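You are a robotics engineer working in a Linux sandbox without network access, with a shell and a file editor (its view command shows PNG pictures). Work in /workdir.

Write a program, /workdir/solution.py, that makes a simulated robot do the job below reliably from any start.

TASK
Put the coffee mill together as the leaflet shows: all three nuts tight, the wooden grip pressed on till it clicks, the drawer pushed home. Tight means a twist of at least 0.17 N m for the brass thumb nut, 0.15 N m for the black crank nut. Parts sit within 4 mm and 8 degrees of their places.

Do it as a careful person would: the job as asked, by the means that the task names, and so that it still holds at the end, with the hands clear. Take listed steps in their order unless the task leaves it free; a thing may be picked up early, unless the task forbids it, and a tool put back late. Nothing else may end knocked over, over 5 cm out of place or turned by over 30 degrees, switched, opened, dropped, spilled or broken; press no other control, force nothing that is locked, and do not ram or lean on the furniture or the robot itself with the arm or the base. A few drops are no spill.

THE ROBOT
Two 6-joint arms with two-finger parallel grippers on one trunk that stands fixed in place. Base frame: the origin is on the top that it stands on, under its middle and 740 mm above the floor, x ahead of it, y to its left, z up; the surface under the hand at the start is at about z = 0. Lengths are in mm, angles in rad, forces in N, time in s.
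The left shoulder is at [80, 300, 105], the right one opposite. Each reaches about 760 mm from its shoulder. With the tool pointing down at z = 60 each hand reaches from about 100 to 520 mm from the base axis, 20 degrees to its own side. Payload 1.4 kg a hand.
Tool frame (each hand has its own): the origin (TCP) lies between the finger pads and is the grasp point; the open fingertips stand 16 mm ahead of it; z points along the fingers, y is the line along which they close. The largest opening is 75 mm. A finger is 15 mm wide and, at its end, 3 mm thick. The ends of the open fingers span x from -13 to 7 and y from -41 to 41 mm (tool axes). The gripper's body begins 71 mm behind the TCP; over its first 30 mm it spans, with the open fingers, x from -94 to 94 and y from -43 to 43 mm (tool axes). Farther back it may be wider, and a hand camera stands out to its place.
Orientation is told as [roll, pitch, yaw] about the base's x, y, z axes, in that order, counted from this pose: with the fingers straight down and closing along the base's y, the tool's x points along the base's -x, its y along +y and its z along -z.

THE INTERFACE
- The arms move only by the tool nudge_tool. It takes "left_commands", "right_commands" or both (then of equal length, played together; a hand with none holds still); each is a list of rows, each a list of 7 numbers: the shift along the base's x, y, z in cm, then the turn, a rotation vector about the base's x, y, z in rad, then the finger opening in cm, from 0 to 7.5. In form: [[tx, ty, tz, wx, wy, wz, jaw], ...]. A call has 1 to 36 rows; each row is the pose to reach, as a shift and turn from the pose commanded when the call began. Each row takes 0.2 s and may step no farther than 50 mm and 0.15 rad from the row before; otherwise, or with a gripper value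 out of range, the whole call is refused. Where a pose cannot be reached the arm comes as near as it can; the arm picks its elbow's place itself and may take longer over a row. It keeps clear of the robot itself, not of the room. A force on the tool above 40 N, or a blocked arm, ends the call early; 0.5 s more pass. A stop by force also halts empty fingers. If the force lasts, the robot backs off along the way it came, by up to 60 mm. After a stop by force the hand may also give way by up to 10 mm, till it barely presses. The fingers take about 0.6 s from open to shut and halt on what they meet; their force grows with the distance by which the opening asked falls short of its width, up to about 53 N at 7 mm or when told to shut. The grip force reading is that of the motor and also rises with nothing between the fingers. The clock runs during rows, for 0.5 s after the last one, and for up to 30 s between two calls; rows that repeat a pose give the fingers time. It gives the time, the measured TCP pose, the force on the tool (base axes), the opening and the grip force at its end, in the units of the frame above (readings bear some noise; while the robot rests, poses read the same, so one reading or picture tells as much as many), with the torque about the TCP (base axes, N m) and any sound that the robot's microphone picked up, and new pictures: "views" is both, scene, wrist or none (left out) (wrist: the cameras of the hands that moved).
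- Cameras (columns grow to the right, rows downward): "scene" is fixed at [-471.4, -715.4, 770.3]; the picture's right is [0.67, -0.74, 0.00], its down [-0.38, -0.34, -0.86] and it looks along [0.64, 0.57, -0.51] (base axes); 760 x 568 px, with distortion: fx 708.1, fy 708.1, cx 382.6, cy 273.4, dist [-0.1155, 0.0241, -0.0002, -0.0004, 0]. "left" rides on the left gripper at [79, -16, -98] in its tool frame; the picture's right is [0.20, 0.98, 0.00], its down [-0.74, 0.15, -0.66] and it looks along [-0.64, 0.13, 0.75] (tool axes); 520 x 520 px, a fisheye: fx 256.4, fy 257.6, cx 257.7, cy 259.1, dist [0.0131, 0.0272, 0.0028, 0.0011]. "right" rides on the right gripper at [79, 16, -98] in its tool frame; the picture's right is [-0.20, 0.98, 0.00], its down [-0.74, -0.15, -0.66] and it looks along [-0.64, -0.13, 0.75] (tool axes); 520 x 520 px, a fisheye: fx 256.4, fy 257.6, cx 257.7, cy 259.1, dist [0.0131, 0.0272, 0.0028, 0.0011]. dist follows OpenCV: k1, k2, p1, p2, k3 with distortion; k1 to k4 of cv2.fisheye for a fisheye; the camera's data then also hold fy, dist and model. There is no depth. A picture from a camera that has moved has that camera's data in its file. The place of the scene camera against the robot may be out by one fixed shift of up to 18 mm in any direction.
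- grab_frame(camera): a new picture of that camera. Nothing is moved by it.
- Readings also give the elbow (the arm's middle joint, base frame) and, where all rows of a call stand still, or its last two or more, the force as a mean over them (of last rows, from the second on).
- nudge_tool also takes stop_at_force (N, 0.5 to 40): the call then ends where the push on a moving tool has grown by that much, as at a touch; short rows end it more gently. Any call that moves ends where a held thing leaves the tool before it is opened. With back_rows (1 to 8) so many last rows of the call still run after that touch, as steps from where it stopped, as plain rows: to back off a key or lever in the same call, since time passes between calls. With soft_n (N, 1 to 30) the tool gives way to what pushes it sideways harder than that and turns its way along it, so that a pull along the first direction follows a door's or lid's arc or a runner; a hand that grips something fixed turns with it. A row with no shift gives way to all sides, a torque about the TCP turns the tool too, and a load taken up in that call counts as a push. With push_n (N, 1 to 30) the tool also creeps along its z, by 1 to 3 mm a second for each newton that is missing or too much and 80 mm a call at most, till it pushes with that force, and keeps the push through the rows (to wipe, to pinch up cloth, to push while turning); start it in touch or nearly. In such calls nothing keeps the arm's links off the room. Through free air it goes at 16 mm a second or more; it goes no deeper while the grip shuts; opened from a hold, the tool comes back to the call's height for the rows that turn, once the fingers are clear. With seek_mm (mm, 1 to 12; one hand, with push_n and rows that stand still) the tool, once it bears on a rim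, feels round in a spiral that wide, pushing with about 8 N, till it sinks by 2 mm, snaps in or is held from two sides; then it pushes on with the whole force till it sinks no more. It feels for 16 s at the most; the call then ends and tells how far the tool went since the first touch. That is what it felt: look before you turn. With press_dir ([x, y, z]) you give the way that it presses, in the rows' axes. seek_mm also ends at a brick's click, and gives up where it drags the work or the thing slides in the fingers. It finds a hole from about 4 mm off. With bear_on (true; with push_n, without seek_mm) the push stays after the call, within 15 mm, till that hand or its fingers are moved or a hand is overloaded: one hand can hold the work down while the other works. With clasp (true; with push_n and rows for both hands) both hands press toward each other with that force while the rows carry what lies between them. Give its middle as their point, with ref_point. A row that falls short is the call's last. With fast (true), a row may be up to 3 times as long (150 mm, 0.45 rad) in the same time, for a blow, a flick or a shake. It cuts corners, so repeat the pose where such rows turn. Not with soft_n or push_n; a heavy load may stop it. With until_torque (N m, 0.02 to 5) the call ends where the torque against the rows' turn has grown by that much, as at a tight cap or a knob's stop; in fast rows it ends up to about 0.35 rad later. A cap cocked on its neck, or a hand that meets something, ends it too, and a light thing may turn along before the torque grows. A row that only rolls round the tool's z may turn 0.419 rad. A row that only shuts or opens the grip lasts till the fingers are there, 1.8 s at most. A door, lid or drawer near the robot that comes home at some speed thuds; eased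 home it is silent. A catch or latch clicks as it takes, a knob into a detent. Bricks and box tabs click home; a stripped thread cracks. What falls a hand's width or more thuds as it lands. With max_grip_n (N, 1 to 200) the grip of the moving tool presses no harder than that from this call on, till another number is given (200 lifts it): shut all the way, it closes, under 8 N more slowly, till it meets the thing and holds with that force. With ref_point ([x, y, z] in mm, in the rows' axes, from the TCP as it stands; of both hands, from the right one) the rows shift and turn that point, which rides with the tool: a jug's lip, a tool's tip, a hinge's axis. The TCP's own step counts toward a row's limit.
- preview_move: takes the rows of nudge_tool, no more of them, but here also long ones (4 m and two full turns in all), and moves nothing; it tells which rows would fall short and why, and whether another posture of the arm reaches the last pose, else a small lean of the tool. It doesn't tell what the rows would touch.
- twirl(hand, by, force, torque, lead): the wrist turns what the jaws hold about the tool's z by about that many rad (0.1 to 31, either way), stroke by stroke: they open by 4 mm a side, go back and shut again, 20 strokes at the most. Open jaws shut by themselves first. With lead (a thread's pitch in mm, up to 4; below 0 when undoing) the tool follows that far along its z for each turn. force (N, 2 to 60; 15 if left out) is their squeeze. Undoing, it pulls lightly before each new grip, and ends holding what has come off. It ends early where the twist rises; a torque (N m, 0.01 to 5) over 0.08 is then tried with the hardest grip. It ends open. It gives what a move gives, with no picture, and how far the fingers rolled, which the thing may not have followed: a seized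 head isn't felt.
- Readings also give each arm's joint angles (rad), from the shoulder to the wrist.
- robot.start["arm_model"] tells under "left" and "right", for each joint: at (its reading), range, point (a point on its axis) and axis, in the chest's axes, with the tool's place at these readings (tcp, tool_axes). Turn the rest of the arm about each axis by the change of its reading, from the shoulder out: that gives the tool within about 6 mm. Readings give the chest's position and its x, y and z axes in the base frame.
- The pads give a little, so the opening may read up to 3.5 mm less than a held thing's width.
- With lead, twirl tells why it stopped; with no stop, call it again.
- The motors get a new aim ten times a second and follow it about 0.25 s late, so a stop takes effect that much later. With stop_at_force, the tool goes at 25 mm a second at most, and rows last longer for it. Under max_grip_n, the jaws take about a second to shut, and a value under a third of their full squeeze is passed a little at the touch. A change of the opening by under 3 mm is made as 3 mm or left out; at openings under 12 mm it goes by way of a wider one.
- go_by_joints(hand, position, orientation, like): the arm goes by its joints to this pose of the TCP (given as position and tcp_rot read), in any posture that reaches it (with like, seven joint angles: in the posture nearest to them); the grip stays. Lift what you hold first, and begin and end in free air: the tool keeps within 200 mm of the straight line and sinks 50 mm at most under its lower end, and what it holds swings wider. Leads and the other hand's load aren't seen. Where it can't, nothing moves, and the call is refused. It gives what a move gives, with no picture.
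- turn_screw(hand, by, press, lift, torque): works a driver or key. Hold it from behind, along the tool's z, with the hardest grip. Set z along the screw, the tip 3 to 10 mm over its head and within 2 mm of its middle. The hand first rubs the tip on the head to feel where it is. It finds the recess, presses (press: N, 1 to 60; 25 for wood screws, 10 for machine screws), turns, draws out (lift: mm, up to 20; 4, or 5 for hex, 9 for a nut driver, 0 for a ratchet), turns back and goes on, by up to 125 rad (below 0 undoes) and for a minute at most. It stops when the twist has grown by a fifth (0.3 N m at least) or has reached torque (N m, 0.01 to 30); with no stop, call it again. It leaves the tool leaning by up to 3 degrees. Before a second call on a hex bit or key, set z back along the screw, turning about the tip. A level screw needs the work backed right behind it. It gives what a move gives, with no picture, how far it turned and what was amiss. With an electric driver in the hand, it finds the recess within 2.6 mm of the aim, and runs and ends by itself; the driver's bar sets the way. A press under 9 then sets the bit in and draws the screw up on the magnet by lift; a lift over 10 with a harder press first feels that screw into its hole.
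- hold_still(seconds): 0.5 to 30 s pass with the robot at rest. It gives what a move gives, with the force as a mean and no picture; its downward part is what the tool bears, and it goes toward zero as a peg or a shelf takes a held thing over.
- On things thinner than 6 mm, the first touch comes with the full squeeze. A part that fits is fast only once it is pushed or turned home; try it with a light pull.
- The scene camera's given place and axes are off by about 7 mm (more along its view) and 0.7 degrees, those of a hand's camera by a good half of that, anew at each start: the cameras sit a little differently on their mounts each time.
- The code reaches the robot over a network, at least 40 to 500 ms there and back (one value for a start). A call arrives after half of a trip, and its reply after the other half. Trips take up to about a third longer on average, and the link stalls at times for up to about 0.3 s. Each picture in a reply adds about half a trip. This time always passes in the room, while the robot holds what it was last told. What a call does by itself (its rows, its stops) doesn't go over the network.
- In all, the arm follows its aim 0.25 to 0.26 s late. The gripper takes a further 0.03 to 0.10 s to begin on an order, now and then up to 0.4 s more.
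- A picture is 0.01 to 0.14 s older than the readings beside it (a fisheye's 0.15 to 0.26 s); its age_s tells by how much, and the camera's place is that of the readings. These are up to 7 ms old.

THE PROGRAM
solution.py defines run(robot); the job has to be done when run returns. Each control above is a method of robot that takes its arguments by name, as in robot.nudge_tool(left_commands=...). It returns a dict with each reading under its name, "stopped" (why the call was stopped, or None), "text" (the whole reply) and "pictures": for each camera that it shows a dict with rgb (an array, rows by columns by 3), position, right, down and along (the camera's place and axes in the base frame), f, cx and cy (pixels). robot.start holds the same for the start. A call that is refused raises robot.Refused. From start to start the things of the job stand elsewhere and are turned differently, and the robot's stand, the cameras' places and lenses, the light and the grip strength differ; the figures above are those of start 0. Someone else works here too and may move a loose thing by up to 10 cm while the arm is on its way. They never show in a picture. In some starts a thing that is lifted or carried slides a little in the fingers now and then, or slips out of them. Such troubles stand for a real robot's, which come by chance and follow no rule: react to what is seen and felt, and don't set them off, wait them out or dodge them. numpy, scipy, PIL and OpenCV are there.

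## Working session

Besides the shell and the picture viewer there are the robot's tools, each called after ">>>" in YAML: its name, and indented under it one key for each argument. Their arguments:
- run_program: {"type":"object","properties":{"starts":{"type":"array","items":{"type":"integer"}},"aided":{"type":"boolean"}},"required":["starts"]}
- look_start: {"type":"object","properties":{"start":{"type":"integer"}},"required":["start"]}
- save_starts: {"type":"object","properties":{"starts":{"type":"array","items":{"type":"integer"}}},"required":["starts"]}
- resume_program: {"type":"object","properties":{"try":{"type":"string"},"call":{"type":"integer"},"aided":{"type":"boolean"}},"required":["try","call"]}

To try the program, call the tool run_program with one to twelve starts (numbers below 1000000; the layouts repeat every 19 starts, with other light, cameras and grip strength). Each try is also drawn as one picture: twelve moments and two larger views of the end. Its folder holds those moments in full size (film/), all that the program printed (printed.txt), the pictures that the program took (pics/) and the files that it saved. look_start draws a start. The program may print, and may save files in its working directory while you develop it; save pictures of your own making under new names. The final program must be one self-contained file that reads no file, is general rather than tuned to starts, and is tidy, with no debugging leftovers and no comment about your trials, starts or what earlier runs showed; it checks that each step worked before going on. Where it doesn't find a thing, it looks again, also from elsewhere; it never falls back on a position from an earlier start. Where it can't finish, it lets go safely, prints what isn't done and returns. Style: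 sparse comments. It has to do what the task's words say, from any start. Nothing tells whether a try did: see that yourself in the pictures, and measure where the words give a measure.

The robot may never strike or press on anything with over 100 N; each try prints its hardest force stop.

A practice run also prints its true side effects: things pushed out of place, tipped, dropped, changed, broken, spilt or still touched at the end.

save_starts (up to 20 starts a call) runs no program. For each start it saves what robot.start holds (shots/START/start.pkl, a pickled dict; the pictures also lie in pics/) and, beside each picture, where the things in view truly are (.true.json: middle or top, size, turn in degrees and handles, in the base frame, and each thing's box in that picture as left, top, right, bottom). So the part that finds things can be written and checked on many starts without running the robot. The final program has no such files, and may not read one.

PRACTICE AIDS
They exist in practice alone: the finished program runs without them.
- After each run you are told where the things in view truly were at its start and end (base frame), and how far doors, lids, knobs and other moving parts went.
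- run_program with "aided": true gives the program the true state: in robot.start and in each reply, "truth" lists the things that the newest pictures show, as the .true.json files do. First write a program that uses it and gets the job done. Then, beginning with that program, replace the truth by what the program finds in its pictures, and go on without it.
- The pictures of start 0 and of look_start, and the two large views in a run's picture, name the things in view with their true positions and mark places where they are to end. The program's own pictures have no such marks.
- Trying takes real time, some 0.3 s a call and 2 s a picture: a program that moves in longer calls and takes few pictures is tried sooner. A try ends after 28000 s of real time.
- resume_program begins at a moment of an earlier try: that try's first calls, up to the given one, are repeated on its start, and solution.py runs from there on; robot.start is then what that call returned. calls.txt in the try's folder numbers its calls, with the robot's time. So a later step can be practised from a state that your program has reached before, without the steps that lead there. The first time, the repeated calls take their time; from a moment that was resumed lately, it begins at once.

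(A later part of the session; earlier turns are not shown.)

```bash
cd /workdir/dev && cat view.py parts.py world.py
```

```text
class View:
    """A picture with its lens, its camera pose and its colour gradients."""

    def __init__(self, pic, C=None):
        self.lens = Lens(pic)
        self.C = camera_pose(pic) if C is None else C
        self.rgb = np.asarray(pic['rgb'])[..., :3].astype(np.float32)
        smooth = cv2.GaussianBlur(self.rgb, (0, 0), 0.8)
        self.gx = cv2.Sobel(smooth, -1, 1, 0, scale=0.125)
        self.gy = cv2.Sobel(smooth, -1, 0, 1, scale=0.125)
        self.level = cv2.GaussianBlur(smooth.mean(2), (0, 0), 1.5) + 25
        h, w = self.level.shape
        y, x = np.mgrid[:h, :w]
        self.valid = (x > 2) & (y > 2) & (x < w - 3) & (y < h - 3)
        if self.lens.fisheye:
            self.valid &= np.hypot(x - w / 2, y - h / 2) < 0.555 * w
        self.depth = np.where(self.valid, 1e4, 0).astype(np.float32)
        self.depth[372:] = 0
        self.log = np.log(smooth + 4)
        self.screens, self.materials = [], None

    def on_plane(self, uv, z):
        rays = self.lens.rays(uv) @ self.C[:3, :3].T
        return self.C[:3, 3] + rays * (z - self.C[2, 3]) / np.minimum(rays[..., 2:], -1e-3)

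    def balance(self, table):
        """Sets the colours against that of the table top, which it measures if enough of it is in view."""
        uv = np.argwhere(self.valid[::5, ::5])[:, ::-1] * 5
        x, y, _ = self.on_plane(uv, 0).T
        colour = self.log[uv[:, 1], uv[:, 0]][(np.abs(x - 290) < 290) & (np.abs(y) < 600)]
        green = colour[(colour[:, 1] - colour[:, 0] > 0.09) & (colour[:, 1] > 3.9)]
        if len(green) > 250:
            table = np.median(green[green[:, 1] > np.percentile(green[:, 1], 30)], 0)
        r, g, b = (self.log - np.float32(table)).transpose(2, 0, 1)
        self.colour = np.dstack([r - g, b - g, g])
        return table

    def mask_hand(self, mount, gap):
        """Notes for each pixel how far the camera sees before its own hand is in the way."""
        top, bottom = 180, 366
        y, x = np.mgrid[top:bottom:2, :self.depth.shape[1]:2]
        rays = self.lens.rays(np.stack([x, y], -1) + 0.5) @ mount[:3, :3].T
        near = np.full(x.shape, 1e4, np.float32)
        for sign in (1, -1):
            eye, ray = mount[:3, 3] * [1, sign, 1] - [0, gap / 2, 0], rays * [1, sign, 1]
            for part in FINGER.solids:
                slope = ray @ part.planes[:, :3].T + 1e-9
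                t = (0.6 - part.planes[:, 3] - part.planes[:, :3] @ eye) / slope
                enter, leave = np.where(slope < 0, t, 0).max(-1), np.where(slope > 0, t, 1e4).min(-1)
                near = np.where(enter < leave, np.minimum(near, enter + 3), near)
        near = cv2.erode(np.kron(near, np.ones((2, 2))).astype(np.float32), np.ones((3, 3), np.uint8))
        self.depth[top:bottom] = np.minimum(self.depth[top:bottom], near[:, :self.depth.shape[1]])
        self.depth[bottom:] = 0
        self.valid = self.depth > 1e3

    def sees(self, uv, far=1e3):
        h, w = self.depth.shape
        row, col = np.clip(uv[..., 1] + 0.5, 0, h - 1).astype(int), np.clip(uv[..., 0] + 0.5, 0, w - 1).astype(int)
        return self.depth[row, col] > far

    def pixels(self, P):
        return self.lens.project(apply(inv(self.C), P))

    def outline(self, shape, T, others=(), px=3.0):
        """Visible edge samples of a shape whose pose in the camera's frame is T."""
        eye = inv(T)[:3, 3]
        step = px * np.linalg.norm(eye - shape.middle) / self.lens.f[0]
        P, D, kind, index = shape.edges(eye, step)
        Q = apply(T, P)
        uv = self.lens.project(Q)
        along = self.lens.project(Q + 0.1 * D @ T[:3, :3].T) - uv
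        size = np.linalg.norm(along, axis=1)
        far = np.linalg.norm(Q, axis=1)
        keep = self.sees(uv, far) & (Q[:, 2] > 5) & (size * far > 0.03 * self.lens.f[0])
        for other, U in [*others, *self.screens]:
            if other is not shape and keep.any():
                Ui = inv(U)
                keep[keep] = ~other.hides(apply(Ui, Q[keep]), Ui[:3, 3])
        along = along[keep] / size[keep, None]
        return Outline(P[keep], uv[keep], np.c_[-along[:, 1], along[:, 0]], kind[keep], far[keep], index[keep], step)

    def across(self, uv, normal):
        """Gradient across the edge, and how far it stands out as an edge of that direction (0 to 1)."""
        gx, gy = sample(self.gx, uv), sample(self.gy, uv)
        nx, ny = normal[..., :1], normal[..., 1:]
        g2, t2 = ((gx * nx + gy * ny) ** 2).sum(-1), ((gy * nx - gx * ny) ** 2).sum(-1)
        contrast = g2 / (0.055 * sample(self.level, uv)) ** 2
        return np.sqrt(g2), contrast / (1 + contrast) * (g2 / (g2 + t2 + 1e-6)) ** 3

    def peaks(self, line, reach):
        s = np.arange(-reach - 1.0, reach + 2)
        uv = line.uv[:, None] + line.normal[:, None] * s[:, None]
        g, quality = self.across(uv, line.normal[:, None])
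        a, b, c = g[:, :-2], g[:, 1:-1], g[:, 2:]
        top = (b > a) & (b >= c) & self.sees(uv[:, 1:-1], line.far[:, None])
        place = s[1:-1] + np.where(top, 0.5 * (a - c) / np.minimum(a - 2 * b + c, -1e-6), 0)
        return place, top * quality[:, 1:-1] * np.sqrt(b / (g.max(1, keepdims=True) + 1e-6))


Outline = namedtuple('Outline', 'points uv normal kind far index step')
Fit = namedtuple('Fit', 'x cov score seen')


def sample(image, uv):
    flat = np.ascontiguousarray(uv, np.float32).reshape(-1, 2)
    if not len(flat):
        return np.zeros(uv.shape[:-1] + image.shape[2:], np.float32)
    grid = np.resize(flat, (-(-len(flat) // 256), 256, 2))
    out = cv2.remap(image, grid, None, cv2.INTER_LINEAR, borderMode=cv2.BORDER_REPLICATE)
    return out.reshape((-1,) + image.shape[2:])[:len(flat)].reshape(uv.shape[:-1] + image.shape[2:])


def moved(T, x, about=None):
    """T shifted by x[:3] and turned by x[3:] about a point (outer axes)."""
    R, c = rot(x[3:6]), T[:3, 3] if about is None else about
    return pose(R @ T[:3, :3], R @ (T[:3, 3] - c) + c + x[:3])


def match(place, quality, shift, width):
    gap = place - shift[:, None]
    w = quality * np.exp(-0.5 * (gap / width) ** 2)
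    total = w.sum(1)
    return (w * place).sum(1) / (total + 1e-9), total / (total + 0.2), total


def fit(items, poses, prior, x=None, reaches=(7, 4, 2, 2)):
    """Edge fit of the (view, shape) items; poses(x) gives their poses in the cameras' frames."""
    prior = np.asarray(prior, float)
    info = np.diag(prior ** -2.0) if prior.ndim == 1 else np.linalg.inv(prior)
    n = len(info)
    x = np.zeros(n) if x is None else np.array(x, float)
    H, score, seen = info, np.zeros(len(items)), np.zeros(len(items), int)
    for reach in reaches:
        Ts, nudged = poses(x), [poses(x + 1e-4 * e) for e in np.eye(n)]
        J, found, owner, weight = [], [], [], []
        for k, (view, shape) in enumerate(items):
            others = [(s, T) for (v, s), T in zip(items, Ts) if v is view]
            line = view.outline(shape, Ts[k], others)
            dT = np.array([U[k][:3] for U in nudged])
            uv = view.lens.project(line.points @ dT[:, :, :3].transpose(0, 2, 1) + dT[:, None, :, 3])
            J.append(((uv - line.uv) * line.normal).sum(-1).T / 1e-4)
            found.append(view.peaks(line, reach))
            owner.append(np.full(len(line.uv), k))
            weight.append(np.where(line.kind == 2, 1.0, 0.4))
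        J, owner, weight = np.vstack(J), np.concatenate(owner), np.concatenate(weight)
        place, quality = (np.vstack(a) for a in zip(*found))
        dx = np.zeros(n)
        for width in np.geomspace(max(reach / 1.6, 1.0), max(reach / 4, 0.7), 8):
            target, w, _ = match(place, quality, J @ dx, width)
            w = w * weight / (2.5 * width ** 2)
            H = info + J.T @ (J * w[:, None])
            dx = np.linalg.solve(H, J.T @ (w * target) - info @ x)
        x = x + dx
        support = np.minimum(match(place, quality, J @ dx, 0.8)[2], 1)
        seen = np.bincount(owner, minlength=len(items))
        score = np.bincount(owner, support * weight, len(items)) / (np.bincount(owner, weight, len(items)) + 1e-6)
    return Fit(x, np.linalg.inv(H), score, seen)
def loft(*sections):
    corners = [[(x, y, z) for x in (far, near) for y in (inner, outer)] for z, far, near, inner, outer in sections]
    return Shape(*(Hull(a + b) for a, b in zip(corners, corners[1:])))


def stepped(bore, neck, step, radius, height):
    return Shape(Lathe([(bore, 0), (neck, 0), (neck, step), (radius, step), (radius, height), (bore, height)]))


FINGER = loft((13.5, -2.05, 7.87, -0.59, 2.27), (10.8, -7.0, 6.96, -0.43, 3.37), (-11.85, -29.2, 6.96, 0.89, 7.38),
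              (-54.1, -66.1, 6.96, 3.36, 24.9), (-62.0, -74.1, 6.96, 3.82, 24.9))
STUDS = [vec(47, 47, 0), vec(-47, -47, 0)]
TOP = 83.9
BOARD = 8.0

SHAPES = dict(
    board=Shape(box(-120, 120, -100, 100, 0, BOARD)),
    leaflet=Shape(Hull([(x, y + d, z) for x in (-210, 210) for y, z in ((-96.5, 0), (37, 265)) for d in (0, 3)]),
                  box(-210, 210, -95, 96.5, 0, 2)),
    dish=Shape(Lathe([(0, 0), (18, 0), (26, 20), (23.5, 20), (17, 4), (0, 4)]),
               Lathe([(17.5 * np.sin(a), 22 - 17.5 * np.cos(a)) for a in np.linspace(0, np.pi, 13)])),
    body=Shape(
        box(-66.7, 66.7, -66.7, 66.7, 0, 11.9), box(-57.2, -29.2, -57.2, 57.2, 11, 73.4),
        box(29.2, 57.2, -57.2, 57.2, 11, 73.4), box(-56, 56, -56.6, 56.6, 50.6, 73.4), box(-56, 56, 49, 56.6, 11, 72),
        box(-64.9, 64.9, -64.9, 64.9, 72.4, TOP), tube(23.1, 25.7, TOP, 87.6), tube(15.2, 15.25, TOP, TOP + 0.05),
        *(tube(0, 2.85, TOP - 1, 96, s) for s in STUDS)),
    ring=Shape(Lathe([(14.6, 0), (21.7, 0), (21.7, 16), (18.3, 16)])),
    spindle=Shape(
        Lathe([(0, 0), (3, 0), (3, 15), (13.5, 15), (13.5, 26.5), (5.4, 42.2), (4.9, 42.2), (4.9, 88.3), (0, 88.3)]),
        box(-3.25, 3.25, -3.25, 3.25, 87.3, 98.5), tube(0, 2.9, 97.5, 110.2)),
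    cup=Shape(tube(14.8, 17.9, BOARD, 33)),
    hopper=Shape(
        Lathe([(26.8, 0), (29.75, 0), (29.75, 16.8), (24.15, 21.7), (29.2, 34.8), (30.4, 52.1), (27.65, 52.1),
               (26.7, 34.8), (18.3, 21.7), (26.8, 15.8)]), tube(8.35, 11.8, 46, 50.1),
        *(s for g in (-1, 1) for s in (box(g * 28, g * 60.5, -8.8, 8.8, 0.6, 4.7), box(g * 11, g * 28.6, -2.8, 2.8, 46, 49.3),
                                       tube(3.6, 10.9, 0.6, 4.7, (g * 66.5, 0, 0))))),
    nut=stepped(3.1, 7.15, 7.1, 12.2, 18.5),
    bush=stepped(5.1, 7.95, 8.65, 11.95, 16.5),
    cover=Shape(Lathe([(12.8, 0), (30.4, 0), (30.4, 3.25), (17.7, 3.25), (17.7, 12.6), (12.8, 12.6)])),
    crank=Shape(
        box(-10, -3.25, -10, 10, 0, 12.2), box(3.25, 10, -10, 10, 0, 12.2), box(-10, 10, -10, -3.25, 0, 12.2),
        box(-10, 10, 3.25, 10, 0, 12.2), box(9, 81, -5.7, 5.7, 4.5, 9), tube(0, 8.9, 4.1, 11, (85.2, 0, 0)),
        tube(0, 3.95, 10, 28.2, (85.2, 0, 0))),
    washer=Shape(tube(4.2, 10.75, 0, 2.8)),
    cap=Shape(Lathe([(0, 12), (3.1, 12), (3.1, 0), (7.8, 0), (7.8, 10.8), (14, 10.8), (14, 19.9), (12.6, 21.6),
                     (9.3, 23.1), (0, 23.6)])),
    grip=Shape(Lathe([(0, 18), (4.4, 18), (4.4, 0), (8.75, 0), (9.6, 6.5), (13.2, 17), (14.4, 24.5), (13.6, 29.5),
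                      (11.3, 33), (7.5, 35.2), (0, 35.8)])),
    drawer=Shape(
        box(-27.7, -24.4, -1, 95.5, 0.5, 36.8), box(24.4, 27.7, -1, 95.5, 0.5, 36.8), box(-27.7, 27.7, 92.2, 95.5, 0.5, 36.8),
        box(-27.7, 27.7, -1, 2.5, 0.5, 36.8), box(-27.7, 27.7, -1, 95.5, 0.5, 3.8), box(-37.7, 37.7, -7.1, 0, 0, 45.75),
        Lathe([(0, 0), (3, 0), (3, 11.7), (8.75, 11.7), (8.75, 19.5), (0, 19.5)], (0, -7.1, 22.5), rx(np.pi / 2))))


def block(x0, x1, y0, y1, z0, z1):
    return pose(p=((x0 + x1) / 2, (y0 + y1) / 2, (z0 + z1) / 2)), vec(x1 - x0, y1 - y0, z1 - z0) / 2, -1


def post(radius, z0, z1, x=0, y=0, bore=None):
    wall = radius if bore is None else (radius - bore) / 2
    return pose(p=(x, y, (z0 + z1) / 2)), vec(wall, 1e3, (z1 - z0) / 2), radius - wall


BULK = dict(
    board=[block(-120, 120, -100, 100, 0, BOARD)],
    leaflet=[(pose(rx(-0.467), (0, -27, 132)), vec(212, 5, 150), -1), block(-210, 210, -97, 97, 0, 3)],
    dish=[post(27, 0, 21), post(18, 0, 40)],
    pegs=[post(5, 0, 20, -85, 55), block(45, 55, 47, 73, 0, 13), block(80, 90, -16, 16, 0, 16)],
    body=[block(-67.5, 67.5, -67.5, 67.5, 0, 12), block(-58, 58, -58, 58, 0, TOP), block(-65, 65, -65, 65, 72, TOP),
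          post(26, TOP, 88), *(post(3, TOP, 97, *s[:2]) for s in STUDS)],
    ring=[post(22, 0, 16)], spindle=[post(13.5, 0, 35), post(5, 0, 88), post(4, 0, 111)], cup=[post(18, 0, 33)],
    hopper=[post(30.5, 0, 49.5), post(30.5, 40, 52, bore=27.5), block(-77.5, 77.5, -10, 10, 0, 5)],
    nut=[post(7.5, 0, 8), post(12.5, 7, 19)], bush=[post(8, 0, 9), post(12, 8.5, 17)],
    cover=[post(30.5, 0, 3.5), post(18, 0, 13)],
    crank=[block(-10, 10, -10, 10, 0, 12), block(0, 85, -6, 6, 4, 9), post(9, 4, 11, 85), post(4, 4, 29, 85)],
    washer=[post(11, 0, 3)], cap=[post(8, 0, 11), post(14, 11, 24)], grip=[post(10, 0, 10), post(14.5, 10, 36)],
    drawer=[block(-28, 28, 0, 96, 0, 37), block(-38, 38, -7, 0, 0, 46), block(-9, 9, -27, 0, 13, 32)])

# Each part's seat on the mill: its height, the heights above it at which the part must be lined up,
# and how far above it the part is let go.
Seat = namedtuple('Seat', 'height gates short')
SEATS = dict(
    ring=Seat(83.9, [4], 0), spindle=Seat(62, [38, 9], 0), hopper=Seat(83.5, [89, 44, 13], 0), nut=Seat(88.7, [8.3], 5.8),
    bush=Seat(125.8, [47, 25, 9], 0), cover=Seat(135.6, [37, 6], 0), crank=Seat(150.3, [22], 10), washer=Seat(162.5, [10], 4.5),
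    cap=Seat(165.2, [7.8], 5.2), grip=Seat(11, [17], 0))
CRANK_ARM = 85.2

LABELS = dict(ring='ring burr', spindle='spindle', hopper='hopper', nut='thumb nut', bush='bush', cover='cover', crank='crank',
              washer='washer', cap='crank nut', grip='wooden grip', drawer='drawer', body='mill', dish='dish')


def kind(name):
    return name.rstrip('12')


@lru_cache(None)
def load_balls(name):
    """Small balls that cover a carried thing's corners."""
    corners = np.unique(np.rint(SHAPES[name].corners / 7), axis=0, return_index=True)[1]
    return np.c_[SHAPES[name].corners[corners], np.full(len(corners), 1.5)]


def placed(bulk, T):
    return [(T @ U, half, round_) for U, half, round_ in bulk]


class Obstacles:
    """Blocks, posts and tubes, with the clearance that they leave to a set of balls."""

    def __init__(self, items):
        self.items = list(items)
        frames = np.array([inv(U) for U, _, _ in self.items])
        self.R, self.t = frames[:, :3, :3], frames[:, :3, 3]
        self.half = np.array([h for _, h, _ in self.items])
        self.round = np.array([r for _, _, r in self.items])

    def distances(self, P, pick=slice(None)):
        L = np.abs(P @ self.R[pick].transpose(0, 2, 1) + self.t[pick, None])
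        radius = self.round[pick]
        k = radius >= 0
        L[k, :, 0] = np.abs(np.hypot(L[k, :, 0], L[k, :, 1]) - radius[k, None])
        L -= self.half[pick, None]
        return np.linalg.norm(np.maximum(L, 0), axis=2) + np.minimum(L.max(2), 0)

    def clearance(self, balls, enough=40.0):
        low, high = balls[:, :3].min(0), balls[:, :3].max(0)
        reach = np.linalg.norm(high - low) / 2 + balls[:, 3].max() + enough
        near = self.distances(((low + high) / 2)[None])[:, 0] < reach
        return (self.distances(balls[:, :3], near) - balls[:, 3]).min(initial=enough)
class World:
    """Where the things are."""

    def __init__(self, boards):
        self.boards = sorted(boards, key=lambda T: T[1, 3])
        self.things = {}
        self.fitted = {}
        self.cup = self.boards[1] @ pose(p=(5, -50, BOARD))

    def region(self):
        return (40, self.boards[0][1, 3] - 330), (540, self.boards[1][1, 3] + 230)

    def without(self, name):
        other = World(self.boards)
        other.things = {n: T for n, T in self.things.items() if n != name}
        return other

    def fixed(self):
        """The table and the boards come first."""
        return [block(-400, 1000, -900, 900, -60, 0), *(item for T in self.boards for item in placed(BULK['board'], T)),
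                post(62, 0, 140, 0, 0), post(50, 0, 600, -20, 0), *placed(BULK['pegs'], self.boards[0]),
                *placed(BULK['cup'], self.boards[1] @ pose(p=(5, -50, 0)))]

    def bulk(self, *without):
        return [item for name, T in self.things.items() if name not in without for item in placed(BULK[kind(name)], T)]

    def taken(self, name):
        bases = [post(75, 0, 200, *shoulder(side)[:2]) for side in ('left', 'right')]
        cup = [] if name == 'spindle' else placed(BULK['cup'], self.boards[1] @ pose(p=(5, -50, 0)))
        return Obstacles(self.bulk(name) + bases + cup + [post(70, 0, 300, 0, 0)])

    def support(self, P):
        height = np.zeros(P.shape[:-1])
        for T in self.boards:
            height[(np.abs(apply(inv(T), P)[..., :2]) < [124, 104]).all(-1)] = BOARD
        return np.where((np.abs(apply(inv(self.boards[0]), P)[..., :2] - [85, 0]) < [5, 12]).all(-1), 16, height)

    def leeway(self, name, T):
        """How far a thing found near T may be off it; it may lean where the ground under it is uneven."""
        under = self.support(apply(T, SHAPES[name].corners))
        if name == 'crank' or np.ptp(under) > 0 and name not in ('body', 'leaflet', 'washer'):
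            return vec(5, 5, 3, 0.15, 0.15, 0.15)
        return vec(5, 5, 0.8, 0.03, 0.03, 0.15) * (1 if SHAPES[name].radius < 70 else vec(3, 3, 1, 0.2, 0.2, 1))

    def put_mill(self, T):
        self.things['body'] = T
        for name, seat in self.fitted.items():
            self.things[name] = T @ seat

    def mark_fitted(self, name, T):
        self.fitted[name], self.things[name] = inv(self.things['body']) @ T, T

    def turn_crank(self, angle, keep=0.0):
        """Notes a turn of the crank, and keeps only a share of its lean and shift off the spindle."""
        seat = self.fitted['crank']
        level = pose(rz(heading_of(seat)) @ ry(0.02), UP * SEATS['crank'].height)
        step = pose(rz(angle)) @ moved(level, keep * change(level, seat)) @ inv(seat)
        for name in {'crank', 'grip'} & set(self.fitted):
            self.mark_fitted(name, self.things['body'] @ step @ self.fitted[name])

    def update(self, poses):
        self.put_mill(poses['body'])
        for name, T in poses.items():
            if name in self.fitted:
                self.mark_fitted(name, T)
            else:
                self.things[name] = T

    def shows(self, name):
        return dict(ring='hopper', bush='cover', washer='cap').get(name) not in self.fitted
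```

```bash
cd /workdir/dev && cat arm.py plan.py
```

```text
class Trouble(Exception):
    """A step did not go as planned."""


def finger_balls():
    z = vec(16, 11, -12, -54, -71)
    far, inner, outer = vec(-2, -7, -29, -66, -94), vec(0, 0, 1, 3.5, 4), vec(3, 3.5, 7.5, 25, 25)
    balls = []
    for h in (14.3, 9.5, 4, -2, -9, -17, -26, -36, -47, -59, -68):
        x0, y0, y1 = (np.interp(-h, -z, a) for a in (far, inner, outer))
        r = (y1 - y0) / 2
        for x in np.linspace(x0 + r, 7 - r * 0.8, int((7 - x0) / (r + 4)) + 1):
            balls.append((x, y0 + r, h, r))
    return np.array(balls)


FINGER_BALLS = finger_balls()
PALM_BALLS = np.array([(x, y, -84, 16) for x in (-72, -44, -14, -4) for y in (-48, -24, 0, 24, 48)]
                      + [(-44, 0, z, 35) for z in (-110, -140, -170)] + [(-80, 0, -112, 24)])
JOINT_PLAY = vec(2, 3, 3, 9, 8, 10) / 1000
JOINT_STIFFNESS = vec(200, 200, 220, 11, 10, 10)
CALIBRATION_SPREAD = np.r_[0.01, 0.01, [0.045] * 4, 14, 4, 7, [0.008] * 3, 0.003, 0.007, 0.01, 0.015, [1.0] * 3, [0.005] * 3]


def carry(T, balls):
    return np.c_[apply(T, balls[:, :3]), balls[:, 3]]


def skeleton(side, q):
    """Points on the joints' axes and the axes, from the base out."""
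    A, foot = rz(q[0]), shoulder(side)
    hub = foot + 20 * A[:, 0]
    elbow = hub + A @ ry(q[1]) @ vec(0, 0, 264)
    pitch = elbow + A @ ry(q[1] + q[2]) @ vec(-60, 0, 245)
    B = A @ ry(q[1] + q[2] + q[3])
    return np.array([foot, hub, elbow, pitch, pitch + 74 * B[:, 2]]), np.array([UP, A[:, 1], A[:, 1], A[:, 1], B[:, 0]])


def weight_torques(side, q):
    points, axes = skeleton(side, q)
    masses = vec(1.3, 1.0, 0.45, 1.1)
    middles = np.vstack([(points[1:4] + points[2:5]) / 2, apply(forward(side, q), (-38, 0, -120))])
    moments = np.cumsum((masses[:, None] * middles)[::-1], 0)[::-1] - np.cumsum(masses[::-1])[::-1, None] * points[1:]
    return 9.81e-3 * (moments[:, 0] * axes[1:, 1] - moments[:, 1] * axes[1:, 0])


def give(side, q, force):
    """How far the commands must lead the soft joints for the tool to push with a force."""
    points, axes = skeleton(side, q)
    T = forward(side, q)
    arms = T[:3, 3] - np.vstack([points, points[4]])
    return np.cross(np.vstack([axes, T[:3, 2]]), arms) @ force / 1000 / JOINT_STIFFNESS


def real_pose(side, q, theta, torques=None):
    """Where the tool really is at these readings: joint offsets, base error, sag and tool error."""
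    q = q + theta[:6]
    q[1:5] += theta[12:16] * (weight_torques(side, q - theta[:6]) if torques is None else torques)
    return moved(forward(side, q) @ pose(rot(theta[19:22]), theta[16:19]), theta[6:12], shoulder(side))


def apart(A, B):
    return np.linalg.norm(A[:3, 3] - B[:3, 3]), np.linalg.norm(rotvec(A[:3, :3] @ B[:3, :3].T))


def shifted(T, d):
    return pose(T[:3, :3], T[:3, 3] + d)


def change(A, B):
    return np.r_[B[:3, 3] - A[:3, 3], rotvec(B[:3, :3] @ A[:3, :3].T)]


class Arm:
    """One arm. All moves are made as changes from where the tool is read to be."""

    def __init__(self, robot, side, readings):
        self.robot, self.side, self.readings = robot, side, readings
        self.theta = np.zeros(len(CALIBRATION_SPREAD))
        pictures = readings['pictures']
        #D pictures = pictures if side in pictures else {side: dict(right=(1, 0, 0), down=(0, 1, 0), along=(0, 0, 1), position=(0, 0, 0))}
        self.mount = inv(read_pose(readings, side)) @ camera_pose(pictures[side])
        self.table = np.log([102, 125, 106])
        self.drift, self.lead, self.jaw = np.eye(4), np.zeros(6), 75.0
        self.held, self.grasp, self.width = None, np.eye(4), 0.0
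        self.reply, self.fresh = readings, False
        eye = vec(79, 16 if side == 'right' else -16, -98)
        self.palm = np.vstack([PALM_BALLS, [(*(eye + [4, 0, -8]), 24), (45, eye[1] * 0.7, -120, 12), (15, eye[1] * 0.4, -125, 12)]])

    def get(self, name):
        return self.readings[f'{self.side}_{name}']

    @property
    def q(self):
        q = inverse(self.side, read_pose(self.readings, self.side))
        return read_joints(self.readings, self.side) if q is None else q

    @property
    def tool(self):
        return self.real(self.q)

    @property
    def part(self):
        return self.tool @ inv(self.grasp)

    @property
    def gap(self):
        return self.get('finger_gap')

    def real(self, q):
        return self.drift @ real_pose(self.side, q, self.theta)

    def solve(self, T):
        """Joint readings at which the tool really is at T, or None."""
        th = self.theta
        base = self.drift @ moved(np.eye(4), th[6:12], shoulder(self.side))
        q = inverse(self.side, inv(base) @ T @ inv(pose(rot(th[19:22]), th[16:19])))
        if q is None:
            return None
        q = q - th[:6]
        q[1:5] -= th[12:16] * weight_torques(self.side, q)
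        return q

    def hand_balls(self, T, gap):
        one = FINGER_BALLS + [0, gap / 2, 0, 0]
        return carry(T, np.vstack([one, one * [1, -1, 1, 1], self.palm]))

    def link_balls(self, q):
        p = skeleton(self.side, q)[0]
        return np.c_[np.vstack([np.linspace(p[2], p[3], 6), p[4:]]), [52, 42, 36, 34, 36, 42, 42]]

    def body_clearance(self, q, hand, obstacles):
        """How far the links keep from the obstacles, and the hand from its own arm."""
        p = skeleton(self.side, q)[0]
        spine = np.vstack([np.linspace(p[0] - [0, 0, 90], p[0], 4), np.linspace(p[1], p[2], 8)[:-2]])
        own = np.linalg.norm(hand[:, None, :3] - spine, axis=2) - hand[:, 3:] - np.r_[[52] * 5, [40] * 5]
        return min(own.min(), obstacles.clearance(self.link_balls(q)))

    def clearance(self, q, obstacles):
        T = self.real(q)
        hand = self.hand_balls(T, self.gap if self.held else self.jaw)
        if self.held:
            hand = np.vstack([hand, carry(T @ inv(self.grasp), load_balls(kind(self.held)))])
        return min(obstacles.clearance(hand), self.body_clearance(q, hand, obstacles))

    def bulk(self, q, gap):
        """The arm as an obstacle for the other one."""
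        p = skeleton(self.side, q)[0]
        balls = np.vstack([np.c_[np.linspace(p[1], p[2], 6), [44] * 6], self.link_balls(q), self.hand_balls(self.real(q), gap) + [0, 0, 0, 6]])
        return [post(r, z - r, z + r, x, y) for x, y, z, r in balls] + [post(55, 0, 150, *p[0, :2])]

    def play(self, changes, look=False, **options):
        """Runs changes of the commanded pose as rows. Returns why it stopped early, or None."""
        before, self.fresh = np.zeros(6), False
        for first in range(0, len(changes), 36):
            rows = [[*map(float, (x[:3] - before[:3]) / 10), *map(float, rotvec(rot(x[3:]) @ rot(-before[3:]))), float(self.jaw / 10)]
                    for x in changes[first:first + 36]]
            views = 'wrist' if look and first + 36 >= len(changes) else 'none'
            reply = self.robot.nudge_tool(**{self.side + '_commands': rows}, views=views, **options)
            self.readings.update(reply)
            self.reply = reply
            if self.held and self.gap < self.width * 0.6:
                name, self.held = self.held, None
                raise Trouble(f'the {LABELS[kind(name)]} slipped out of the fingers')
            if reply['stopped'] or any('out of reach' in key for key in reply):
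                return reply['stopped'] or 'out of reach'
            before = changes[first + len(rows) - 1]
        self.fresh = look
        return None

    def follow(self, path, look=False, push=None, **options):
        """Runs through joint readings, taking up each joint's play where it turns round.

        A path that ends in touch comes with the force to push with."""
        if min(map(margin, path), default=0) < -0.04:
            raise Trouble(f'the {self.side} arm cannot reach there')
        q, lead = self.q, self.lead
        orders = [q + lead]
        for goal in [step for a, b in zip([q, *path], path) for step in self.between(a, b, 38, 0.12)]:
            lead, q = np.clip(lead + 8 * (goal - q), -JOINT_PLAY, JOINT_PLAY), goal
            orders.append(q + lead + (0 if push is None else give(self.side, q, push)))
        start = forward(self.side, orders[0])
        changes = [change(start, forward(self.side, q)) for a, b in zip(orders, orders[1:]) for q in self.between(a, b, 47, 0.145)]
        stop = self.play(changes + changes[-1:] * look, look, **options)
        slack = orders[-1] - self.q
        self.lead = np.zeros(6) if stop else np.clip(slack, -JOINT_PLAY, JOINT_PLAY) if push is None else slack
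        return stop

    def trace(self, poses, **options):
        return self.follow([self.solve(T) for T in poses], **options)

    def slide(self, T, stride=10.0, **options):
        """Moves straight to T. Returns why it stopped early, or None."""
        start = self.tool
        x = change(start, T)
        n = int(max(np.linalg.norm(x[:3]) / stride, np.linalg.norm(x[3:]) * 120 / min(stride, 14))) + 1
        return self.trace([moved(start, x * k / n) for k in range(1, n + 1)], **options)

    def line(self, T, stride=10.0, **options):
        stop = self.slide(T, stride, **options)
        if stop:
            raise Trouble(f'the {self.side} hand was stopped: {stop}')

    def settle(self, T, near=0.8, tries=3):
        for _ in range(tries):
            far, angle = apart(self.tool, T)
            if far > near or angle > 0.03:
                self.line(T)

    def swing(self, centre, angle, sink=0.0, step=0.11, **options):
        """Turns the hand about the upright through a point."""
        start, n = self.tool, int(abs(angle) / step) + 1
        return self.trace([moved(start, vec(0, 0, -sink, 0, 0, angle) * k / n, centre) for k in range(1, n + 1)], **options)

    def stay(self, look=False, **options):
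        return self.play([np.zeros(6)] * 2, look, **options)

    def hold(self, name, grasp):
        self.held, self.grasp, self.width = name, grasp, self.gap

    def bear(self, force, **options):
        """Builds up a push on what the tool touches, or takes it off."""
        return self.follow([self.q] * 2, push=force, **options)

    def release(self, room):
        if (np.abs(self.lead) > 1.5 * JOINT_PLAY).any():
            self.bear(None)
        self.held = None
        self.set_jaw(min(self.gap + 2 * room, 75))

    def set_jaw(self, opening, force=None, look=False):
        self.jaw = opening
        self.stay(look, **({'max_grip_n': force} if force else {}))

    def between(self, q0, q1, stride=35.0, swing=0.115):
        n = 1
        while True:
            path = np.linspace(q0, q1, n + 1)
            poses = [forward(self.side, q) for q in path]
            worst = max(max(d / stride, a / swing) for d, a in map(apart, poses, poses[1:]))
            if worst <= 1:
                return list(path[1:])
            n = max(n + 1, int(n * worst))

    def route(self, goal, obstacles, room=14.0):
        """Joint waypoints to the goal that keep clear, or None."""
        start = self.q
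        ends = [min(room, self.clearance(q, obstacles) - 1.5) for q in (start, goal)]
        places = [self.real(q)[:3, 3] for q in (start, goal)]

        def free(a, b):
            n = int(np.abs(b - a) @ [22, 22, 18, 14, 12, 8]) + 2
            for u in sorted(np.linspace(0, 1, n), key=lambda u: abs(u - 0.5)):
                q = a + (b - a) * u
                p = forward(self.side, q)[:3, 3]
                need = min(room, *(e + max(np.linalg.norm(p - c) - 25, 0) / 6 for e, c in zip(ends, places)))
                if self.clearance(q, obstacles) < need:
                    return False
            return True

        def raised(q, up):
            T = shifted(self.real(q), UP * up)
            for tilt in np.arange(0, 0.9, 0.1):
                high = self.solve(pose(rot(-tilt * rz(q[0])[:, 1]) @ T[:3, :3], T[:3, 3]))
                if margin(high) > 0:
                    return high
            return q

        if free(start, goal):
            return [goal]
        for up0, up1 in ((40, 40), (90, 40), (40, 90), (90, 90), (150, 60), (60, 150), (150, 150), (220, 220)):
            a, b = raised(start, up0), raised(goal, up1)
            if free(start, a) and free(b, goal) and free(a, b):
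                return [a, b, goal]
        random = np.random.default_rng(0)
        trees = [[[start]], [[goal]]]
        for k in range(300):
            mine, other = trees[k % 2], trees[1 - k % 2]
            base = mine[random.integers(len(mine))]
            q = raised(base[-1], random.uniform(0, 90)) + random.normal(size=6) * random.choice([0.03, 0.1, 0.3])
            if margin(q) > 0 and free(base[-1], q):
                mine.append(base + [q])
                near = min(other, key=lambda branch: np.abs(branch[-1] - q).sum())
                if free(q, near[-1]):
                    way = mine[-1] + near[::-1]
                    return (way if k % 2 == 0 else way[::-1])[1:]
        return None

    def travel(self, goal, obstacles, look=False):
        way = self.route(goal, obstacles) if margin(goal) > -0.04 else None
        if way is None:
            raise Trouble(f'there is no free way for the {self.side} arm')
        path = [self.q]
        for q in way:
            path += self.between(path[-1], q)
        stop = self.follow(path[1:-1] + self.between(path[-2], goal, 12, 0.06), look)
        if stop:
            raise Trouble(f'the {self.side} arm was stopped on its way: {stop}')

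    def snap(self):
        if not (self.fresh and self.side in self.readings['pictures']):
            self.stay(look=True)
        self.fresh = False
        return self.view()

    def view(self):
        view = View(self.readings['pictures'][self.side], self.tool @ self.mount)
        view.arm, view.q, view.gap = self, self.q, self.gap
        return view

    def prepare(self, view):
        view.C = self.real(view.q) @ self.mount
        view.mask_hand(self.mount, view.gap)
        self.table = view.balance(self.table)
        return view

    def picture(self):
        return self.prepare(self.snap())
Grasp = namedtuple('Grasp', 'pose width cost tilt')
Plan = namedtuple('Plan', 'arm grasp pick place cost')

# Where a part is taken: the point between the pads, its width there, and the headings of the hand (degrees).
HOLDS = dict(
    ring=[((0, 0, 11), 43.4, [0])], spindle=[((0, 0, 68), 9.8, [0]), ((0, 0, 80), 9.8, [0])],
    hopper=[((0, 0, 47), 60.4, range(0, 180, 15))], nut=[((0, 0, 14), 24.3, [0])], bush=[((0, 0, 14), 23.9, [0])],
    cover=[((0, 0, 9), 35.4, [0])], washer=[((0, 0, 1.4), 21.5, [0])], cap=[((0, 0, 15.3), 28, [0])],
    grip=[((0, 0, 24), 28.8, [0])], crank=[((0, 0, 8), 20, [0, 180])],
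    drawer=[((0, y, 26), 55.4, [90, 270]) for y in (16, 28, 40)])
HOLDS_UPSIDE_DOWN = dict(
    HOLDS, nut=[((0, 0, 9.5), 24.3, [0])], bush=[((0, 0, 8.3), 23.9, [0])], cap=[((0, 0, 14.5), 28, [0])],
    ring=[((0, 0, 7), 43.4, [0])], cover=[((0, 0, 2), 60.8, [0])], hopper=[((0, 0, 10), 59.5, [0])])


def grasps(name, tilts=range(-50, 71, 10), depths=(4, 8, 11)):
    found = []
    for tilt in tilts:
        for point, width, headings in (HOLDS_UPSIDE_DOWN if abs(tilt) > 110 else HOLDS)[name]:
            for heading in headings:
                R = hand_frame(np.radians(heading), np.radians(tilt))
                for depth in depths:
                    across = depth / 7 if abs(tilt) > 110 else np.clip(-1 + depth * tilt / 150, -1.5, 2)
                    G = pose(R, point - R @ vec(across, 0, depth))
                    found.append(Grasp(G, width, min(abs(tilt) / 40, 1.8) ** 2 + (depth / 11) ** 2, tilt))
    return sorted(found, key=lambda g: g.cost)


def opened(width, room=7):
    return min(width + 2 * room, 75)


def strain(arm, T, gaps, obstacles, least=1.0):
    """A cost for having the hand at T, or None where it cannot be."""
    q = arm.solve(T)
    if margin(q) < 0.05:
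        return None
    hand = np.vstack([arm.hand_balls(T, gap) for gap in gaps])
    clear = obstacles.clearance(hand, least + 11)
    if clear < least or arm.body_clearance(q, hand, obstacles) < 8:
        return None
    return 0.5 * np.exp((least - clear) / 2.5) + np.exp((0.05 - margin(q)) / 0.08) + 0.08 * q[5] ** 2 + 0.1 * q[4] ** 2


def total(costs):
    """The sum of costs that are worked out one by one; None as soon as one is."""
    result = 0
    for cost in costs:
        if cost is None:
            return None
        result += cost
    return result


def backed(T, by):
    return T @ pose(p=(0, 0, -by))


def turned(T, angle, centre):
    return moved(T, vec(0, 0, 0, 0, 0, angle), centre)


def cheapest(options, cost):
    rated = [(c, k) for k, c in enumerate(map(cost, options)) if c is not None]
    return (min(rated)[0], options[min(rated)[1]]) if rated else (None, None)


def spun(name, T, G, step=10):
    """T @ G for all turns about its z that leave the part as it is."""
    return [T @ pose(rz(turn)) @ G for turn in np.radians(np.arange(0, 360, LOOKS[name][2] or step))]


def pick_cost(arm, T, width, obstacles):
    if T[2, 2] > -0.55 or abs(T[2, 1]) > 0.25:
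        return None
    gap, far = opened(width), np.linalg.norm(T[:2, 3] - shoulder(arm.side)[:2])
    stages = [(T, [gap, width], 1.0), (backed(T, 18), [gap], 2), (backed(T, 40), [gap], 4), (shifted(T, 45 * UP), [width], 3)]
    cost = total(strain(arm, U, gaps, obstacles, least) for U, gaps, least in stages)
    return cost and cost + 20 * T[2, 1] ** 2 + (max(far - 380, 0) / 130) ** 2


def best_pick(arm, name, start, grasp, obstacles):
    if start is None:
        return 0, None
    return cheapest(spun(name, start, grasp.pose), lambda T: pick_cost(arm, T, grasp.width, obstacles))


def place_cost(arm, T, width, obstacles, way):
    """`way` leads from the part's seat out into free air."""
    gap = opened(width, 4)
    stages = [(T, [width, gap], 0.6), (shifted(T, way), [width], 3), (shifted(T, way / 2), [width], 1.5),
              (shifted(T, 30 * UP), [gap], 1.5)]
    return total(strain(arm, U, gaps, obstacles, least) for U, gaps, least in stages)


def span(arm, T, centre, width, obstacles, limit=-3.4):
    """How far toward the limit the hand can turn from T about the upright through a point."""
    angles = np.linspace(0, limit, int(abs(limit) / 0.2) + 2)
    for angle, further in zip(angles, angles[1:]):
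        if strain(arm, turned(T, further, centre), [width, opened(width)], obstacles, 2) is None:
            return abs(angle)
    return abs(limit)


def plan_carry(arms, name, start, choices, ends, cost, obstacles):
    """The cheapest way to take a part from its start (None: from anywhere) to one of ends(grasp), or None."""
    best = None
    for grasp in choices:
        for arm in arms:
            if best and grasp.cost > best.cost - 0.6:
                return best
            pick, at = best_pick(arm, name, start, grasp, obstacles)
            if pick is None or best and grasp.cost + pick > best.cost - 0.3:
                continue
            place, to = cheapest(ends(grasp), lambda T: cost(arm, T, grasp))
            if place is not None and (best is None or grasp.cost + pick + place < best.cost):
                best = Plan(arm, grasp, at, to, grasp.cost + pick + place)
    return best


def plan_strokes(arms, name, seat, obstacles):
    """The hold on a nut from which the hand can turn it farthest clockwise: a plan whose cost is that angle."""
    best = Plan(None, None, None, None, 0)
    for grasp in grasps(name, range(10, 50, 5), [8]):
        for arm in arms:
            poses = spun(name, seat, grasp.pose)
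            free = [total(strain(arm, shifted(T, UP * up), [grasp.width, opened(grasp.width)], obstacles, 2) for up in (0, 7))
                    is not None for T in poses]
            for k, T in enumerate(poses):
                steps = next((n for n in range(19) if not free[k - n]), 19) - 1
                if np.radians(10 * steps) > best.cost * 1.1 and place_cost(arm, T, opened(grasp.width), obstacles, 35 * UP):
                    best = Plan(arm, grasp, None, T, np.radians(10 * steps))
    return best


def set_on(name, T, grasp, spot):
    """The hand's pose T, shifted so that the held part stands on the spot."""
    part = T @ inv(grasp)
    return shifted(T, spot - [*apply(part, SHAPES[name].middle)[:2], apply(part, SHAPES[name].corners)[:, 2].min()])


def look_poses(arm, point, obstacles, far=165.0, tilts=(0, 15, 30, 45), angles=(8, 24)):
    """Joint readings from which the hand's camera sees a point clear of the fingers, easiest first."""
    found = []
    outward = np.arctan2(*(point - shoulder(arm.side))[1::-1])
    for reach in (far, far + 40, far + 90):
        for tilt in tilts:
            for swing in (0, -30, 30, -60, 60, -95, 95):
                for angle in angles:
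                    R = hand_frame(outward + np.radians(swing), np.radians(tilt))
                    T = pose(R, point - R @ (arm.mount[:3, 3] + reach * ry(-np.radians(angle))[:, 2]))
                    cost, eye = strain(arm, T, [75], obstacles, 14), apply(T, arm.mount[:3, 3])
                    if cost is not None:
                        hidden = obstacles.distances(np.linspace(point + unit(eye - point) * 25, eye, 16)).min() < 6
                        found.append((cost + (reach - far) / 60 + (tilt + angle - tilts[1] - angles[0]) ** 2 / 2500 + 3 * hidden, arm.solve(T), eye))
    return sorted(found, key=lambda f: f[0])
```

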